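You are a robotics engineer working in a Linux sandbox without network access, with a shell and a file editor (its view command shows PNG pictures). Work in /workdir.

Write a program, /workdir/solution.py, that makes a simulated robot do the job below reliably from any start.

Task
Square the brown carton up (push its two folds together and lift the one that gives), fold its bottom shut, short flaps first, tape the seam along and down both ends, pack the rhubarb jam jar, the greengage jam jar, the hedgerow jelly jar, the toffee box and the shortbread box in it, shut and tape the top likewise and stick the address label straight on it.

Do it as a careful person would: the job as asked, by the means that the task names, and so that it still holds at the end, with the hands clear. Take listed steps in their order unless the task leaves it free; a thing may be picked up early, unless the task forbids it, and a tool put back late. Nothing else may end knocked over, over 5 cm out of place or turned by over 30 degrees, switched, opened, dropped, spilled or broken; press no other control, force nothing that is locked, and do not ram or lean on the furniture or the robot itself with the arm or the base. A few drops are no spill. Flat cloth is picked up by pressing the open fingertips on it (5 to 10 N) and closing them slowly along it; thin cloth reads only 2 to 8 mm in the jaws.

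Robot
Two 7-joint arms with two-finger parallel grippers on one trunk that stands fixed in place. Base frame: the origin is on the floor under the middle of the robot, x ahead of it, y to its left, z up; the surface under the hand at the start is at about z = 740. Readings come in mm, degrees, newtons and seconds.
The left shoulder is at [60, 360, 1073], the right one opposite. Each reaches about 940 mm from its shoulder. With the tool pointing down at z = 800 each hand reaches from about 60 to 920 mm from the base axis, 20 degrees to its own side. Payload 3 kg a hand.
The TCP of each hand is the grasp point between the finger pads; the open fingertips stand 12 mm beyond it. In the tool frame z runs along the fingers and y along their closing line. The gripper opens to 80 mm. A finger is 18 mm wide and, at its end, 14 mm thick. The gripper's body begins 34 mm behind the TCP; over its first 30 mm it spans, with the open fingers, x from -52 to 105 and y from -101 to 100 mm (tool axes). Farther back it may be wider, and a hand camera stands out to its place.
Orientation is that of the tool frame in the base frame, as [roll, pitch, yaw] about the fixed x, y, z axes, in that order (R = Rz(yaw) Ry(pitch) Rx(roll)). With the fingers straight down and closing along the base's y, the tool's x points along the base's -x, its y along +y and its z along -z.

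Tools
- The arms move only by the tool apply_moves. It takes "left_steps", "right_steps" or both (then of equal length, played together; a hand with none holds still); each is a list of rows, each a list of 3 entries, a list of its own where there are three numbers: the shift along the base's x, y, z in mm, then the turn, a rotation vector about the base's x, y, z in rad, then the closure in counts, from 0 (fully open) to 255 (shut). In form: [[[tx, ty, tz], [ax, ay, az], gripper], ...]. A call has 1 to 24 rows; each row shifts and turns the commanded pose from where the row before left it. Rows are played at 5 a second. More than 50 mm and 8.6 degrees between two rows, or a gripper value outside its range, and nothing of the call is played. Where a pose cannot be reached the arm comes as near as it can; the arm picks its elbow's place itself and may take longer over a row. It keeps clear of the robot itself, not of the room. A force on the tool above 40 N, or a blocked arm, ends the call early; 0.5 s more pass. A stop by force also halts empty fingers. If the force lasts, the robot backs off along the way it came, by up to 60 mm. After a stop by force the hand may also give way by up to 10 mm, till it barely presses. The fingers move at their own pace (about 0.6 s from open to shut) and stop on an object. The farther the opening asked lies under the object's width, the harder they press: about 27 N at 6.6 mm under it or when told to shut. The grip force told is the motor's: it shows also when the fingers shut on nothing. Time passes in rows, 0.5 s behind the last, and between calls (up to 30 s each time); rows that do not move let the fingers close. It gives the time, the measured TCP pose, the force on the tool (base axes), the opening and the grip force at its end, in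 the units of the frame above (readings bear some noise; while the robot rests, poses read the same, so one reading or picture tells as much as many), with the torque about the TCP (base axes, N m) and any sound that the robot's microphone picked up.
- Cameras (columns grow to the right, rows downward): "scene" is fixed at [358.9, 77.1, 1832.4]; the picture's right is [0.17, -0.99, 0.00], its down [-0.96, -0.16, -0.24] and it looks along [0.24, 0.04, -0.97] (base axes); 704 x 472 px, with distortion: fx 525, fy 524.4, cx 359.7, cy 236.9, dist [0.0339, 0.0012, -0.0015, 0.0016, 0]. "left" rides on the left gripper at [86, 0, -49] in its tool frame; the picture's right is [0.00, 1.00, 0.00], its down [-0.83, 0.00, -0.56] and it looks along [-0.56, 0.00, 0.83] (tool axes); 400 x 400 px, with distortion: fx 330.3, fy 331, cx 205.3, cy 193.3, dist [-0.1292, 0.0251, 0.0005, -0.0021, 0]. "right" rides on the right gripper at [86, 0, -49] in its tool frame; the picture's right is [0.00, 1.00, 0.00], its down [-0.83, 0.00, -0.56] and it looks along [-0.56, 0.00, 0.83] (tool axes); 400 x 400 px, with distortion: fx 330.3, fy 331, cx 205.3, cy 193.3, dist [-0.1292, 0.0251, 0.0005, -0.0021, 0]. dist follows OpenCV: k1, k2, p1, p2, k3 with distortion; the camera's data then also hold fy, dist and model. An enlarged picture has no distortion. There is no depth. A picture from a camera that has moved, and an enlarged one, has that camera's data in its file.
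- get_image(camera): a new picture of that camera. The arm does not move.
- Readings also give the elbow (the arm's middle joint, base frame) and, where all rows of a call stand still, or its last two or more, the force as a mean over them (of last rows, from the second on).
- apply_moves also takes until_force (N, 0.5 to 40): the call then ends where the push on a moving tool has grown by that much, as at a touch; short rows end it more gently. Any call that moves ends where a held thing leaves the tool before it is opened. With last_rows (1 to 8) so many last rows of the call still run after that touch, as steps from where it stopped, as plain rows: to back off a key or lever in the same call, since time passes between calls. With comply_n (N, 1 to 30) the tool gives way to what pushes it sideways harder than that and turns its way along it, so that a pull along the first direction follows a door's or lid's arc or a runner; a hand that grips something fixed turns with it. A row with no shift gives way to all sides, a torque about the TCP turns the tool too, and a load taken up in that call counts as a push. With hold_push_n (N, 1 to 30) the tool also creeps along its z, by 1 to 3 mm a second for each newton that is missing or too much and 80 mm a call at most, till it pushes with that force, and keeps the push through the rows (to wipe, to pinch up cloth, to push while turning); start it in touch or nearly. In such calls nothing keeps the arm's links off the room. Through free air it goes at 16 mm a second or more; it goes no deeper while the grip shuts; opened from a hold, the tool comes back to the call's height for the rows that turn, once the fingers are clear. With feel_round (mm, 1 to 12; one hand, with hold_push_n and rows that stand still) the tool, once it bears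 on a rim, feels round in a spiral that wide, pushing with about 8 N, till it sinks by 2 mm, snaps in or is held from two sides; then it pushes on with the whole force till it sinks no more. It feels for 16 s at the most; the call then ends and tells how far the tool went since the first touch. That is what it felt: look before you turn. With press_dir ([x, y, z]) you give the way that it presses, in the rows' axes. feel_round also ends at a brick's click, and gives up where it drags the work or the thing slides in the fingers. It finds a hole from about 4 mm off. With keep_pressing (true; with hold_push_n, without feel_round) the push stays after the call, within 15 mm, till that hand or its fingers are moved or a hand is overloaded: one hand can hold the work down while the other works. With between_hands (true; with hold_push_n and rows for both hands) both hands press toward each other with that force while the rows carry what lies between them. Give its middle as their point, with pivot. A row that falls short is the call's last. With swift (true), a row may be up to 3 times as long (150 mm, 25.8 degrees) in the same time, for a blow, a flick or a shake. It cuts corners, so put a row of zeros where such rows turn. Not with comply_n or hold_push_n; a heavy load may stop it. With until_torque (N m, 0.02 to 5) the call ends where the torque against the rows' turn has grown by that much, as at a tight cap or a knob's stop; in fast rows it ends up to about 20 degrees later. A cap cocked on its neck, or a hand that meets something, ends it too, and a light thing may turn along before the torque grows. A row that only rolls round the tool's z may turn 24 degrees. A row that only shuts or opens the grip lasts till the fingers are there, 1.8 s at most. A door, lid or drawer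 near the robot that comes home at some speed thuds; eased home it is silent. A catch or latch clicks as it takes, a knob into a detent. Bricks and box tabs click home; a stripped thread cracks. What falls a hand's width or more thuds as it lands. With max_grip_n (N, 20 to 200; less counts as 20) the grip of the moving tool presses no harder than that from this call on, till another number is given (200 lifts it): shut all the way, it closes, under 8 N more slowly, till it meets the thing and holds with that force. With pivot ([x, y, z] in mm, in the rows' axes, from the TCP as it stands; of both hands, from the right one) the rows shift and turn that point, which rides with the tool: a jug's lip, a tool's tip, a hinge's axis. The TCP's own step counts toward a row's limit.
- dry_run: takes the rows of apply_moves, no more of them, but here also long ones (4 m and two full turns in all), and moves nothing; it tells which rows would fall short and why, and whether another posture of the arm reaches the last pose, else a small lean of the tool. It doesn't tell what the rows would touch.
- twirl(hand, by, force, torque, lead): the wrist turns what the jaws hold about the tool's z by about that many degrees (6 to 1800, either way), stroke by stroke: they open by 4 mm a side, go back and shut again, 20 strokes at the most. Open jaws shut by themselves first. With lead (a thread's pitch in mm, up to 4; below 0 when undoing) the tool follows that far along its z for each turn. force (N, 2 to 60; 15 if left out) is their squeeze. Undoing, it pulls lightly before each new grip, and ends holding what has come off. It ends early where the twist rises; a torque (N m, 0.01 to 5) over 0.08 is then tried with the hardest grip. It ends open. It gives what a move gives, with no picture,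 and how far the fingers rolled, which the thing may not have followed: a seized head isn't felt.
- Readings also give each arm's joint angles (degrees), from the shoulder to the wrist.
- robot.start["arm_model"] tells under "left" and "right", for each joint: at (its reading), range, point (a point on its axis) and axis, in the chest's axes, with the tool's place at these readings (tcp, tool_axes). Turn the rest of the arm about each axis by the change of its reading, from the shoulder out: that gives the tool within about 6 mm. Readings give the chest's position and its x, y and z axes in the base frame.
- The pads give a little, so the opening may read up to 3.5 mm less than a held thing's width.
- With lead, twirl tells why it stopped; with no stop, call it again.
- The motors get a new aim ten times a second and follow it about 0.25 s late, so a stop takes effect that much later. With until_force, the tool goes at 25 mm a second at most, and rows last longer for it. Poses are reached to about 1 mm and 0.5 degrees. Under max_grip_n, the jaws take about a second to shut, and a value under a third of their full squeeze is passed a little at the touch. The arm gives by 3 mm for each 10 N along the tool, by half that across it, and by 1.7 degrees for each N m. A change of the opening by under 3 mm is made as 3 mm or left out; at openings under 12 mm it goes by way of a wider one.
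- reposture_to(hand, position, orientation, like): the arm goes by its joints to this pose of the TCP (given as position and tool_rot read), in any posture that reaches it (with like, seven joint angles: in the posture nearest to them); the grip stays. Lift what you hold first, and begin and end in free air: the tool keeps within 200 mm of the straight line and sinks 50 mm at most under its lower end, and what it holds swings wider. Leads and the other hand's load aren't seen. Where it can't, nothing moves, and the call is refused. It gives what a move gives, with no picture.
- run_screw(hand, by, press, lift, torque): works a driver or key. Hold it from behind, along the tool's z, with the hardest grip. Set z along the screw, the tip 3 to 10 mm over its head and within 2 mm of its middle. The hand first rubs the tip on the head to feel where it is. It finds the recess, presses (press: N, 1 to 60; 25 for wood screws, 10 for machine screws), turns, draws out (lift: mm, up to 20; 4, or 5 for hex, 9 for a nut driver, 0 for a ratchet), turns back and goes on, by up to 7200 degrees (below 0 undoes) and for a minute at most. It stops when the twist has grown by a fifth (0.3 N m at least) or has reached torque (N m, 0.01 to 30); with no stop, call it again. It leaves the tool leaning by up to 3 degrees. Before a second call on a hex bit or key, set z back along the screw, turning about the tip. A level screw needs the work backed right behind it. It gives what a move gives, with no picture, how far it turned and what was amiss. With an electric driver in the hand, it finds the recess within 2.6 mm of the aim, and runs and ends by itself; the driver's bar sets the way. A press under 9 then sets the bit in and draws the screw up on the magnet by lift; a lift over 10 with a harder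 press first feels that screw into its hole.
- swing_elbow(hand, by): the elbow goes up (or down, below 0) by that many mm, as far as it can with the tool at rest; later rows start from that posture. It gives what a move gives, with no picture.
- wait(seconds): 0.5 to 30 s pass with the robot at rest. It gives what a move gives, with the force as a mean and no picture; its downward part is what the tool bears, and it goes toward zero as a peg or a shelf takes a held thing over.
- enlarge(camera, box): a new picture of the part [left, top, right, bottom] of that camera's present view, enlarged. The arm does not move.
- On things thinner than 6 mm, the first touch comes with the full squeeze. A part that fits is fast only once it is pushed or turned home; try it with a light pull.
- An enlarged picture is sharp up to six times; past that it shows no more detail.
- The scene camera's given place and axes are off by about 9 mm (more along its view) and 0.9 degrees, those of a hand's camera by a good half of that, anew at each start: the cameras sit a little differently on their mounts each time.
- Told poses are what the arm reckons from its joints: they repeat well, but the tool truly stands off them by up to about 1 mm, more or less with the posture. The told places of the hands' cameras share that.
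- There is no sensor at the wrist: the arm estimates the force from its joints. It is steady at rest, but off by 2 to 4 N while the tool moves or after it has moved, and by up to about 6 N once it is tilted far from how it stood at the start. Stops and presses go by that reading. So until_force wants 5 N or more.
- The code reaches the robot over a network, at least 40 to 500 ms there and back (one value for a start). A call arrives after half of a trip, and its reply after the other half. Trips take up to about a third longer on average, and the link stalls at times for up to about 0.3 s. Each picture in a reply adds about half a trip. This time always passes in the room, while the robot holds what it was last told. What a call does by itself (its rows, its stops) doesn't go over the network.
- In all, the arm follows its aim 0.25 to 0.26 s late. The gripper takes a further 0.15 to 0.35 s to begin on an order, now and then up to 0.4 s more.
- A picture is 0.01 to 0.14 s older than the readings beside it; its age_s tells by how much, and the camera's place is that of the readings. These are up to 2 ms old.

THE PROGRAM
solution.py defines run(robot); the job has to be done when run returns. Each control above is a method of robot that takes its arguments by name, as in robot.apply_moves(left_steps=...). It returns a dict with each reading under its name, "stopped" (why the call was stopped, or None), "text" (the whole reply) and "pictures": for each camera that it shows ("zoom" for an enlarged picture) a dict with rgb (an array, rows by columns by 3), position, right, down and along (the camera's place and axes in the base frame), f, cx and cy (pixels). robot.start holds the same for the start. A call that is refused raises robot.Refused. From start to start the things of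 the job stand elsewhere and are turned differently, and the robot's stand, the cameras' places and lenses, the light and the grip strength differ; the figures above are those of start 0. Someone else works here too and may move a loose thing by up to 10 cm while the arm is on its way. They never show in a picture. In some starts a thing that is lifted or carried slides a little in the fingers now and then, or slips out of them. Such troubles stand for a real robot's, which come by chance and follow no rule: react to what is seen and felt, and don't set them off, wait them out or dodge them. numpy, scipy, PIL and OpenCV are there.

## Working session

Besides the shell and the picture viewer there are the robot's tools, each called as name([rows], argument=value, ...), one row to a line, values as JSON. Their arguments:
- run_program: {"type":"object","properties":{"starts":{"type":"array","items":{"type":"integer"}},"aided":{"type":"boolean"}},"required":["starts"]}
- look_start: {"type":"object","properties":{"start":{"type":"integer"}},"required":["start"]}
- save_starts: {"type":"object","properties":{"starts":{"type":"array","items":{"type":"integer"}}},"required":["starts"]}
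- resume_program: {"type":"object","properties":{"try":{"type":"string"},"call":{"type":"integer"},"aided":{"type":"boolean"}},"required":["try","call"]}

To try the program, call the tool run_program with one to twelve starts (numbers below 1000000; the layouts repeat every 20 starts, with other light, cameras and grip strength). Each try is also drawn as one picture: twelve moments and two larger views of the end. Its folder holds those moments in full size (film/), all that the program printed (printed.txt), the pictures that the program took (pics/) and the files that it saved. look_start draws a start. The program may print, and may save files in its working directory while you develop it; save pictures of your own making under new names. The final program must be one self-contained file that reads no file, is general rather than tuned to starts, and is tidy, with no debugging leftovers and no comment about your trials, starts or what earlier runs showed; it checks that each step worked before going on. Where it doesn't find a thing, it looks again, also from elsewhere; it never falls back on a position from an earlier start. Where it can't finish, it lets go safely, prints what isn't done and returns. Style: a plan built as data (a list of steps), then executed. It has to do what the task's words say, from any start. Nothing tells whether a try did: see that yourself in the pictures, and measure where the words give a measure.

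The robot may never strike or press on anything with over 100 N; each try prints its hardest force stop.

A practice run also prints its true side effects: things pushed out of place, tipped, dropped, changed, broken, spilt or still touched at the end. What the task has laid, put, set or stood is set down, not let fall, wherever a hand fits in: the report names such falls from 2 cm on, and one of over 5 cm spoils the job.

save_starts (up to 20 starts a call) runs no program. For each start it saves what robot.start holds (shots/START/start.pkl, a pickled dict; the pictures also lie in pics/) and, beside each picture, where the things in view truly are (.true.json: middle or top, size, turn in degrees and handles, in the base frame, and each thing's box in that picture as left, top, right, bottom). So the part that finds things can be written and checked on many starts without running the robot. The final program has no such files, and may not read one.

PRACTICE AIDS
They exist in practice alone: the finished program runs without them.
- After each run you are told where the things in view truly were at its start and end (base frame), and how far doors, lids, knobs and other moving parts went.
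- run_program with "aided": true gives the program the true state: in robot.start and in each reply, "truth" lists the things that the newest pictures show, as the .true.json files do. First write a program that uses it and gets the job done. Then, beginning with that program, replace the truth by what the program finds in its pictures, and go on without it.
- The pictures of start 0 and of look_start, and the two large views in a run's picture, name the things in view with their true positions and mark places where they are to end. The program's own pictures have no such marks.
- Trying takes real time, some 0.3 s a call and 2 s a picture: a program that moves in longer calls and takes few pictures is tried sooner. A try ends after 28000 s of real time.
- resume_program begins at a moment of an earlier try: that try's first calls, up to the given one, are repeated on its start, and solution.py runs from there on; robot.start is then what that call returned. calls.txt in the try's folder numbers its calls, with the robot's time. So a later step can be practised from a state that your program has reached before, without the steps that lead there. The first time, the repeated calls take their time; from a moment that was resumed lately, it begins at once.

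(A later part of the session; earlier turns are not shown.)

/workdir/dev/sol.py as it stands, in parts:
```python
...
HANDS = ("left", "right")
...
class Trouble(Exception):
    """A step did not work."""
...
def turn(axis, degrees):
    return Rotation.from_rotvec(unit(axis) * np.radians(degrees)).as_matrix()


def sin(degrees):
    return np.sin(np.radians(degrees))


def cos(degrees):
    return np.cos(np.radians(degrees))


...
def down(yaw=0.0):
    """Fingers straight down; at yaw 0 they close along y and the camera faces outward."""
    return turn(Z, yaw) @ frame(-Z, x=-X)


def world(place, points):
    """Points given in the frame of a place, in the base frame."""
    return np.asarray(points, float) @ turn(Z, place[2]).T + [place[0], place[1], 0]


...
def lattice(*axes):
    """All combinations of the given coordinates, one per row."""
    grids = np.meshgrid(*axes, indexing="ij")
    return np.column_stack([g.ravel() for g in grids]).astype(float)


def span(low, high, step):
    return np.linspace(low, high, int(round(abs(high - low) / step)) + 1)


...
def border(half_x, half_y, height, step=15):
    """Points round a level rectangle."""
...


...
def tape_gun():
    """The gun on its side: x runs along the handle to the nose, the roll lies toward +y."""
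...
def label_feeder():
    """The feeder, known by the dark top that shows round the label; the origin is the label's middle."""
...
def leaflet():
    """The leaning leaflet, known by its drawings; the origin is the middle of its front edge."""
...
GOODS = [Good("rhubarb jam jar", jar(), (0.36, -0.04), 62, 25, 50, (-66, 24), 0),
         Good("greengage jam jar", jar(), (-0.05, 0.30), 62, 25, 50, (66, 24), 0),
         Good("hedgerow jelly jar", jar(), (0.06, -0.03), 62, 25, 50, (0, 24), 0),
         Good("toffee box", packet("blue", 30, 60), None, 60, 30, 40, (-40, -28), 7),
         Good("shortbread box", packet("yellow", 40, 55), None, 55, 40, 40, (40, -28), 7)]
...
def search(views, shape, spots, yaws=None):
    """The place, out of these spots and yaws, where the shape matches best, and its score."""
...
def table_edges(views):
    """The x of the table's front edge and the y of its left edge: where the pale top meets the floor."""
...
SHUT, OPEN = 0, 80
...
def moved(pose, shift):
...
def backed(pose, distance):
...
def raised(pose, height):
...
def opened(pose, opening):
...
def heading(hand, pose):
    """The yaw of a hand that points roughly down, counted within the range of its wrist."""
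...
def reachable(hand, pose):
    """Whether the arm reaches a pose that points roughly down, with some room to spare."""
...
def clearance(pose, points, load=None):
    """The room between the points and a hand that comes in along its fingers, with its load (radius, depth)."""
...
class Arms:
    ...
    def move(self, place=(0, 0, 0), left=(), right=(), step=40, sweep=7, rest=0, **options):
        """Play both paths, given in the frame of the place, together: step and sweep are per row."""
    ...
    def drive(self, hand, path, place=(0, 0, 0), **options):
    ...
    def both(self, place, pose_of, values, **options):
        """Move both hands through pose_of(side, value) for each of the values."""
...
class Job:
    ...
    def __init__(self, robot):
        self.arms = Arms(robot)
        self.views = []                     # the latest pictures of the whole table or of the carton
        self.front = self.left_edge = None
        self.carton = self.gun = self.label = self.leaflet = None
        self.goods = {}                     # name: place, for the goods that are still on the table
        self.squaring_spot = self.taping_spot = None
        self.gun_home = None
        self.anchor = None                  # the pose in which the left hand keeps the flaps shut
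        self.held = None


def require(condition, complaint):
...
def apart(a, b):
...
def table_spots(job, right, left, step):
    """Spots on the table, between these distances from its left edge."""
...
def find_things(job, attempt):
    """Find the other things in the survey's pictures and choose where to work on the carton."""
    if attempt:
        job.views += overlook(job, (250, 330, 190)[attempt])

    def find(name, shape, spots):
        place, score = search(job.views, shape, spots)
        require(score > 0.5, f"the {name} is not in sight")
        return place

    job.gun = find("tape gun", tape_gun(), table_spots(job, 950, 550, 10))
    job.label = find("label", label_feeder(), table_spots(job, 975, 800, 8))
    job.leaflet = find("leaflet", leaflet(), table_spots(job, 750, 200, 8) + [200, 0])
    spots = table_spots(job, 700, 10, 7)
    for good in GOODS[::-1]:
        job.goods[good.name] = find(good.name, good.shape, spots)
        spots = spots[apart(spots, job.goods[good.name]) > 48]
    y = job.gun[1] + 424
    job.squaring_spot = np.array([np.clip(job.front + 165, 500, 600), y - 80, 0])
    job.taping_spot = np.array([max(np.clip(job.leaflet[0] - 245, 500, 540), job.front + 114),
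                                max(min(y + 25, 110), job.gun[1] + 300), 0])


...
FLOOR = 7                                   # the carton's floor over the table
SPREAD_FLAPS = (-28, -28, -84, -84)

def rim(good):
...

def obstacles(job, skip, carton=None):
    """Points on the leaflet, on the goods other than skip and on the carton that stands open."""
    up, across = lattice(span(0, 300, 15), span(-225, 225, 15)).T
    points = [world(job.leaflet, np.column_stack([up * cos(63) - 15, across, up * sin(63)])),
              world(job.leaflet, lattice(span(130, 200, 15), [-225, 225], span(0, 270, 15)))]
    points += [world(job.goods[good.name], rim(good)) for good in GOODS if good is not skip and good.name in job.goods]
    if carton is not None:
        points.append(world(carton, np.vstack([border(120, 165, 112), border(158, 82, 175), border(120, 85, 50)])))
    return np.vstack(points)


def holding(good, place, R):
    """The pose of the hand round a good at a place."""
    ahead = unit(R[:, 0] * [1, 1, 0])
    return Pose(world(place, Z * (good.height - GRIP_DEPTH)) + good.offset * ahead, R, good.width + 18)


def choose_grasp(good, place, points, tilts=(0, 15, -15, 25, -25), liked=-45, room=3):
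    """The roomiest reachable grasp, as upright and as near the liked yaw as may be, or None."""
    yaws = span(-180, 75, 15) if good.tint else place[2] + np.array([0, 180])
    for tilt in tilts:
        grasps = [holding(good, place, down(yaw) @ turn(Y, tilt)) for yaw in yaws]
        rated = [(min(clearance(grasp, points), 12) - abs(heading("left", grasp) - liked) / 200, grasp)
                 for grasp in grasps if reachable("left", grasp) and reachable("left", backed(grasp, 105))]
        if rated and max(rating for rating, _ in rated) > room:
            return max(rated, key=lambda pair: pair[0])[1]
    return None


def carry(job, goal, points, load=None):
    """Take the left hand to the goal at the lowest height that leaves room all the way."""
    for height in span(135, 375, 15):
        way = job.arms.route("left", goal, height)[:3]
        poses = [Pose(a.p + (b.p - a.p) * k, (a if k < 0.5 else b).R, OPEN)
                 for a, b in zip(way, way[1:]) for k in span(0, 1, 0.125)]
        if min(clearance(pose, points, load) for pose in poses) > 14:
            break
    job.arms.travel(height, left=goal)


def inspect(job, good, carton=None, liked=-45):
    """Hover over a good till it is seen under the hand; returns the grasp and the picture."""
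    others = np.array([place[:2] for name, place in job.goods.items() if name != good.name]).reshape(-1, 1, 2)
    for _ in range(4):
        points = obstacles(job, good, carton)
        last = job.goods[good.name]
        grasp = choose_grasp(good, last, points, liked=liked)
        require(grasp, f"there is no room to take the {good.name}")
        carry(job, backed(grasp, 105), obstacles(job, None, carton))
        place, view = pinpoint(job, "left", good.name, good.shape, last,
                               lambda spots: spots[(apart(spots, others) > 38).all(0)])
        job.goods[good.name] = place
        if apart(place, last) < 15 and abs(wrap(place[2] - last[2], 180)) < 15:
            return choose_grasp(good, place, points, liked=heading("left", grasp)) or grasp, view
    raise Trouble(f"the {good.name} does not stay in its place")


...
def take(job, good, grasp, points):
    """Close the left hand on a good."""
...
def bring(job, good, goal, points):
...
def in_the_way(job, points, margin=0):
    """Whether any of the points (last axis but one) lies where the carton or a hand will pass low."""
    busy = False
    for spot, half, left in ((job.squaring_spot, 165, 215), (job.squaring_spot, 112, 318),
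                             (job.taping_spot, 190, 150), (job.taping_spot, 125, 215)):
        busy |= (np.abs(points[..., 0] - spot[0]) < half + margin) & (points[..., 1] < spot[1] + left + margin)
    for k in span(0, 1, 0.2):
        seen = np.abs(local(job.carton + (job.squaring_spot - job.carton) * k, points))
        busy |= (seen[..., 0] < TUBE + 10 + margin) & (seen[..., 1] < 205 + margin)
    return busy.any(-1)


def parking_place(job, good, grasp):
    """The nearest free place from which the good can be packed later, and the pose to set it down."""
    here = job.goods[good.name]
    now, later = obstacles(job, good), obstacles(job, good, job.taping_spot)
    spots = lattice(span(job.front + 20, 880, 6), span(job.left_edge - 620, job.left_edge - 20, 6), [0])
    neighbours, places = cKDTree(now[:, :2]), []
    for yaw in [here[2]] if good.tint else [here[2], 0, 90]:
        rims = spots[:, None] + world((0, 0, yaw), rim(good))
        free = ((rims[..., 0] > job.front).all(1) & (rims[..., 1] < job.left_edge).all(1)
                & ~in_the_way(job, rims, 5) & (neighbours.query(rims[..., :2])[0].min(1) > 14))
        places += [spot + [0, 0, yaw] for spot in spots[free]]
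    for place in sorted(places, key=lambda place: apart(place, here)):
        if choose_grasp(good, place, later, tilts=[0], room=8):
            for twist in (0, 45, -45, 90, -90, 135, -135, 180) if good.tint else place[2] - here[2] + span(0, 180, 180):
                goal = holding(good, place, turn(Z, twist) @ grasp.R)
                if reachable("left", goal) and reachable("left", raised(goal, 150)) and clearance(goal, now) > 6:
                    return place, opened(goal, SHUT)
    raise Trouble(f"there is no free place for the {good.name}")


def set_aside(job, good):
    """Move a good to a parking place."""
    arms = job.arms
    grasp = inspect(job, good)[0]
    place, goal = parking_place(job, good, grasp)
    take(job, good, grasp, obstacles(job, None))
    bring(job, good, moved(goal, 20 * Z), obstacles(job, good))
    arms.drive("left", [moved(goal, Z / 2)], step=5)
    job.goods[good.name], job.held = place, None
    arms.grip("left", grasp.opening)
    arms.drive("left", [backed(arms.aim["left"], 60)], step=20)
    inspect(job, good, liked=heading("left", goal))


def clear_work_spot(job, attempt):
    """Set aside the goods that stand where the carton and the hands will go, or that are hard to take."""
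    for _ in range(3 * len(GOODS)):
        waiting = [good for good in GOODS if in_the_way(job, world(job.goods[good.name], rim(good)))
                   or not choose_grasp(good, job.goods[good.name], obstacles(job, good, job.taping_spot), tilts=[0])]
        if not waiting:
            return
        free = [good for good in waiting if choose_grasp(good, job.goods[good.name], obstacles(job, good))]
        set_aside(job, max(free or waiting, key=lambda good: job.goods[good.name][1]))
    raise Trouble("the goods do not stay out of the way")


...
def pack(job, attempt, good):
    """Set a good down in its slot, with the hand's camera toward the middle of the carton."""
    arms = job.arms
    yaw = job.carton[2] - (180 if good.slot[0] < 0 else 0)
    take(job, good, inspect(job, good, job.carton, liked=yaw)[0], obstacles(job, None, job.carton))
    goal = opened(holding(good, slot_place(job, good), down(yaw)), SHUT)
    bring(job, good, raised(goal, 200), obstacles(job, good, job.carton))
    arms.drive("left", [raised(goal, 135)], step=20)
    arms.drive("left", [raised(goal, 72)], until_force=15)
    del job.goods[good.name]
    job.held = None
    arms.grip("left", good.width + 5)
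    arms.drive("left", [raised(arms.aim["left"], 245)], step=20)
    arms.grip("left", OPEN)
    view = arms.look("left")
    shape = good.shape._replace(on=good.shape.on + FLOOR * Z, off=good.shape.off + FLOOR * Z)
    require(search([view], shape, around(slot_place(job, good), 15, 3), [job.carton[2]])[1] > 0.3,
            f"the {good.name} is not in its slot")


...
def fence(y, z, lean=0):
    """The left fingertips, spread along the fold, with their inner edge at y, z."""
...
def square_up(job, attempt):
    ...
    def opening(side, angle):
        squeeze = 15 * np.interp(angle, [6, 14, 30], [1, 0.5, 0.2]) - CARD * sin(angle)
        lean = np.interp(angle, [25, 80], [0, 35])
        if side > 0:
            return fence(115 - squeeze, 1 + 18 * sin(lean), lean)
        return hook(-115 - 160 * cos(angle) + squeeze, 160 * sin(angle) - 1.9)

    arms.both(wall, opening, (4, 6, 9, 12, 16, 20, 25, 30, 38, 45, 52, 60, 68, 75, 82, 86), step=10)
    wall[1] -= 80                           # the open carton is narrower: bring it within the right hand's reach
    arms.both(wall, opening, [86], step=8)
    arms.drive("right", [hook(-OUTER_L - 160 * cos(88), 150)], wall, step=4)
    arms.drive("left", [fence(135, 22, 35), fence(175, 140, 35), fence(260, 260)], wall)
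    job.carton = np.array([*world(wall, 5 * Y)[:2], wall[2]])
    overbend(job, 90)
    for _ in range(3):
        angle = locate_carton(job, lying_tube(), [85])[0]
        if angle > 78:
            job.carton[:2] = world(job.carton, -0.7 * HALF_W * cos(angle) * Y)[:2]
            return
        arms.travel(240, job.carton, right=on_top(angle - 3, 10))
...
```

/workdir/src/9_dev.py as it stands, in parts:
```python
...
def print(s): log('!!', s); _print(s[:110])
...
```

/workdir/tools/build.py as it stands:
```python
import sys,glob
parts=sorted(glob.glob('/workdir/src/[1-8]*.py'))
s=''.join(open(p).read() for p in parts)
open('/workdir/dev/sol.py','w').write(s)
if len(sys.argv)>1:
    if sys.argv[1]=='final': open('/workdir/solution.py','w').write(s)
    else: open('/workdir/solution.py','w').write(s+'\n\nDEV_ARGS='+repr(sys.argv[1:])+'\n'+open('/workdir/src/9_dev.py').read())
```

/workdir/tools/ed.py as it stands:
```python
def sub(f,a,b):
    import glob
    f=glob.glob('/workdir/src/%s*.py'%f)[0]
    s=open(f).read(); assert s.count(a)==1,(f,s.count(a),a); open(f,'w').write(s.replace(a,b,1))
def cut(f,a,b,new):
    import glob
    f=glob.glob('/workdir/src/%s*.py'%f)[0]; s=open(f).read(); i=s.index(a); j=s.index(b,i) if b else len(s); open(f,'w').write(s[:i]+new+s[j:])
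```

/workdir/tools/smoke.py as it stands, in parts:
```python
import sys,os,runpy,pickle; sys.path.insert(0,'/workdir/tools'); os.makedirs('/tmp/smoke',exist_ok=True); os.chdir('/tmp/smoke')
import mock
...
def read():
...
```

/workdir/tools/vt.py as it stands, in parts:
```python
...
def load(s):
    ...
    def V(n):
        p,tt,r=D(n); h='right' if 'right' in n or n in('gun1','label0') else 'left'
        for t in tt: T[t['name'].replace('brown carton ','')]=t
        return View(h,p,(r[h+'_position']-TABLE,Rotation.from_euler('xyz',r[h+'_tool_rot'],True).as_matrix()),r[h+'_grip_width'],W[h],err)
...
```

```bash
cd /workdir; python3 - <<'E'
import sys,re; sys.path.insert(0,'tools')
from ed import *
sub('60','''    wall[1] -= 80                           # the open carton is narrower: bring it within the right hand's reach
    arms.both(wall, opening, [86], step=8)
''','''    arms.drive("left", [moved(opening(1, 86), 10 * Z)], wall, step=5)
    wall[1] -= 80                           # the open carton is narrower: bring it within the right hand's reach
    arms.move(wall, [moved(opening(1, 86), 10 * Z)], [opening(-1, 86)], step=8)
''')
sub('60','fence(135, 22, 35)','fence(135, 30, 35)')
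sub('55','''(job.squaring_spot, 112, 318),
''','''(job.squaring_spot, 112, 318), (job.squaring_spot, 30, 355),
''')
cut('55','def obstacles','def holding','''def obstacles(job, goods, carton=None):
    """Points on the leaflet, on those of the goods that are on the table, and on the carton that stands open."""
    up, across = lattice(span(0, 300, 15), span(-225, 225, 15)).T
    points = [world(job.leaflet, np.column_stack([up * cos(63) - 15, across, up * sin(63)])),
              world(job.leaflet, lattice(span(130, 200, 15), [-225, 225], span(0, 270, 15)))]
    points += [world(job.goods[good.name], rim(good)) for good in goods if good.name in job.goods]
    if carton is not None:
        points.append(world(carton, np.vstack([border(120, 165, 112), border(158, 82, 175), border(120, 85, 50)])))
    return np.vstack(points)


def others(good):
    return [other for other in GOODS if other is not good]


def later(good):
    """The goods that are packed after this one."""
    return GOODS[[other.name for other in GOODS].index(good.name) + 1:]


''')
cut('55','def choose_grasp','def carry','''def grasps(good, place, points, tilts=TILTS, room=3):
    """All reachable grasps of a good at a place that keep this room to the points."""
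    yaws = span(-180, 75, 15) if good.tint else place[2] + np.array([0, 180])
    poses = [holding(good, place, down(yaw) @ turn(Y, tilt)) for yaw in yaws for tilt in tilts]
    return [pose for pose in poses
            if reachable("left", pose) and reachable("left", backed(pose, 105)) and clearance(pose, points) > room]


def choose_grasp(good, place, points, liked=-45):
    """A grasp that is as upright as may be, roomy and near the liked yaw, or None."""
    def merit(grasp):
        return min(clearance(grasp, points), 12) - abs(heading("left", grasp) - liked) / 200 - 400 * grasp.R[2, 2]
    return max(grasps(good, place, points), key=merit, default=None)


''')
sub('55','SPREAD_FLAPS =','TILTS = (0, 15, -15, 25, -25)\nSPREAD_FLAPS =')
sub('55','''    others = np.array([place[:2] for name''','''    taken = np.array([place[:2] for name''')
sub('55','(apart(spots, others) > 38)','(apart(spots, taken) > 38)')
sub('55','points = obstacles(job, good, carton)','points = obstacles(job, others(good), carton)')
sub('55','carry(job, backed(grasp, 105), obstacles(job, None, carton))','carry(job, backed(grasp, 105), obstacles(job, GOODS, carton))')
cut('55','def parking_place','def set_aside','''def must_move(job, good):
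    """Whether a good stands in the way, or so that it cannot be taken when its turn comes."""
    place = job.goods[good.name]
    return (in_the_way(job, world(place, rim(good)))
            or not grasps(good, place, obstacles(job, later(good), job.taping_spot), [0]))


def parking_place(job, good, grasp):
    """The nearest free place that leaves every good a grasp for its turn, and the pose to set this one down."""
    here = job.goods[good.name]
    staying = [other for other in others(good) if not must_move(job, other)]
    needs = [grasps(other, job.goods[other.name], obstacles(job, staying))
             for other in others(good) if not any(other is one for one in staying)]
    needs += [grasps(other, job.goods[other.name], obstacles(job, set(later(other)) - {good}, job.taping_spot), [0])
              for other in staying if good in later(other)]
    now, then = obstacles(job, others(good)), obstacles(job, later(good), job.taping_spot)
    spots = lattice(span(job.front + 20, 880, 6), span(job.left_edge - 620, job.left_edge - 20, 6), [0])
    neighbours, places = cKDTree(now[:, :2]), []
    for yaw in [here[2]] if good.tint else [here[2], 0, 90]:
        rims = spots[:, None] + world((0, 0, yaw), rim(good))
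        free = ((rims[..., 0] > job.front).all(1) & (rims[..., 1] < job.left_edge).all(1)
                & ~in_the_way(job, rims, 5) & (neighbours.query(rims[..., :2])[0].min(1) > 14))
        places += [spot + [0, 0, yaw] for spot in spots[free]]
    for place in sorted(places, key=lambda place: apart(place, here)):
        if (all(any(clearance(pose, world(place, rim(good))) > 8 for pose in need) for need in needs if need)
                and grasps(good, place, then, [0], 8)):
            for twist in (0, 45, -45, 90, -90, 135, -135, 180) if good.tint else place[2] - here[2] + span(0, 180, 180):
                goal = holding(good, place, turn(Z, twist) @ grasp.R)
                if reachable("left", goal) and reachable("left", raised(goal, 150)) and clearance(goal, now) > 6:
                    return place, opened(goal, SHUT)
    raise Trouble(f"there is no free place for the {good.name}")


''')
sub('55','''take(job, good, grasp, obstacles(job, None))
    bring(job, good, moved(goal, 20 * Z), obstacles(job, good))''','''take(job, good, grasp, obstacles(job, GOODS))
    bring(job, good, moved(goal, 20 * Z), obstacles(job, others(good)))''')
cut('55','        waiting = [good','    raise Trouble("the goods do not','''        waiting = [good for good in GOODS if must_move(job, good)]
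        if not waiting:
            return
        free = [good for good in GOODS if grasps(good, job.goods[good.name], obstacles(job, others(good)))]
        require(free, "none of the goods can be taken")
        spots = np.array([job.goods[good.name] for good in waiting])
        set_aside(job, min(free, key=lambda good: (apart(spots, job.goods[good.name]).min(), -job.goods[good.name][1])))
''')
sub('55','obstacles(job, None, job.carton))','obstacles(job, GOODS, job.carton))')
sub('55','raised(goal, 200), obstacles(job, good, job.carton))','raised(goal, 200), obstacles(job, later(good), job.carton))')
sub('55','''    return GOODS[[other.name for other in GOODS].index(good.name) + 1:]''','''    return GOODS[GOODS.index(good) + 1:]''')
sub('55','for other in others(good) if not any(other is one for one in staying)]','for other in others(good) if other not in staying]')
sub('55','''    needs += [grasps(other, job.goods[other.name], obstacles(job, set(later(other)) - {good}, job.taping_spot), [0])
              for other in staying if good in later(other)]
''','''    needs += [grasps(other, job.goods[other.name],
                     obstacles(job, [one for one in later(other) if one is not good], job.taping_spot), [0])
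              for other in staying if good in later(other)]
''')
E
cat > tools/parktest.py <<'E'
import sys; sys.path.insert(0,'/workdir/tools')
from vt import *
import sol,os
from multiprocessing import Pool
def base(s):
    f=f'/workdir/data/park{s}.pkl'
    if os.path.exists(f): return pickle.load(open(f,'rb'))
    V,T,err=load(s); S=[V(f'survey_{h}{i}') for i in(0,1) for h in HANDS]; [V(f'cal_right{i}') for i in range(3)]; [V('good_'+g.name[:4]) for g in GOODS]; d={}
    d['front'],d['left_edge']=table_edges(S); job=type('J',(),d); t=T['brown carton']; d['carton']=np.r_[world([*t['centre'][:2],t['yaw']+90],[0,-80,0])[:2],t['yaw']+90]
    d['gun']=search(S,tape_gun(),table_spots(job,950,550,10))[0]; d['leaflet']=search(S,leaflet(),table_spots(job,750,200,8)+[200,0])[0]
    d['label'],d['sc']=search(S,label_feeder(),table_spots(job,975,800,8)); d['goods']={g.name:np.r_[T[g.name]['centre'][:2],0 if g.tint else T[g.name]['yaw']] for g in GOODS}
    pickle.dump(d,open(f,'wb')); return d
def one(a):
    s,seed=a; job=type('J',(),base(s)); rng=np.random.default_rng(seed); k=seed>0; t0=time.time()
    job.front+=k*rng.normal()*4; job.left_edge+=k*rng.normal()*4; job.leaflet=job.leaflet+k*rng.normal(size=3)*[8,8,2]; job.gun=job.gun+k*rng.normal(size=3)*5
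    job.goods={n:p+k*rng.normal(size=3)*[1.5,1.5,0] for n,p in job.goods.items()}
    src=open('/workdir/dev/sol.py').read(); a=src.index("    y = job.gun[1] + 424"); exec('if 1:\n'+src[a:src.index('\n\n',a)],{**globals(),'job':job}); out=[]
    def aside(job,good):
        g=choose_grasp(good,job.goods[good.name],obstacles(job,others(good))); require(g,'no grasp '+good.name); p,goal=parking_place(job,good,g); job.goods[good.name]=p+k*rng.normal(size=3)*[1.5,1.5,0]; out.append(f"{good.name[0]}{'T' if g.R[2,2]>-.99 else ''}{p[0]:.0f},{p[1]:.0f}")
    sol.set_aside=aside; ok=True
    try: clear_work_spot(job,0)
    except Trouble as x: out.append(str(x).upper()); ok=False
    return ok,len(out),' '.join(map(str,[s,seed,'tab %.0f %.0f'%(job.front,job.left_edge),job.squaring_spot[:2].round(),job.taping_spot[:2].round(),*out,'%.0fs'%(time.time()-t0)]))
with Pool(os.cpu_count()) as p:
    p.map(base,range(20)); R=p.map(one,[(s,k) for s in range(20) for k in range(int(sys.argv[1]))])
print(sum(r[0] for r in R),len(R),'moves',np.bincount([r[1] for r in R]))
for r in R:
    if not r[0] or r[1]>6 or 'v' in sys.argv: print(r[2])
E
python3 tools/build.py; nproc; time OMP_NUM_THREADS=1 python3 tools/parktest.py 5
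```

```text
2
98 100 moves [ 0  0  0 27 44 24  3  0  0  0  0  0  0  0  0  0  2]
5 1 tab 305 447 [500.  15.] [535. 110.] t560,373 g440,367 r699,301 h784,253 h784,259 h784,259 h784,259 h784,259 h784,259 h784,259 h784,259 h784,259 h784,259 h784,259 h784,259 THE GOODS DO NOT STAY OUT OF THE WAY 4s
5 2 tab 305 442 [500.  16.] [529. 110.] t558,374 g438,368 r689,302 h749,284 h749,284 h749,284 h749,284 h749,284 h749,284 h749,284 h749,284 h749,284 h755,284 h755,284 h755,284 THE GOODS DO NOT STAY OUT OF THE WAY 4s
real	1m52.415s
user	3m18.268s
sys	0m7.962s
```

```bash
cd /workdir && ls && wc -l src/*.py
```

```text
data
dev
pics
runs
shots
solution.py
src
start0
tools
view
   90 src/10_head.py
  106 src/20_things.py
  224 src/30_vision.py
  165 src/40_arms.py
  140 src/50_find.py
  217 src/55_goods.py
  295 src/60_carton.py
  196 src/70_tape.py
   80 src/80_plan.py
   81 src/9_dev.py
 1594 total
```

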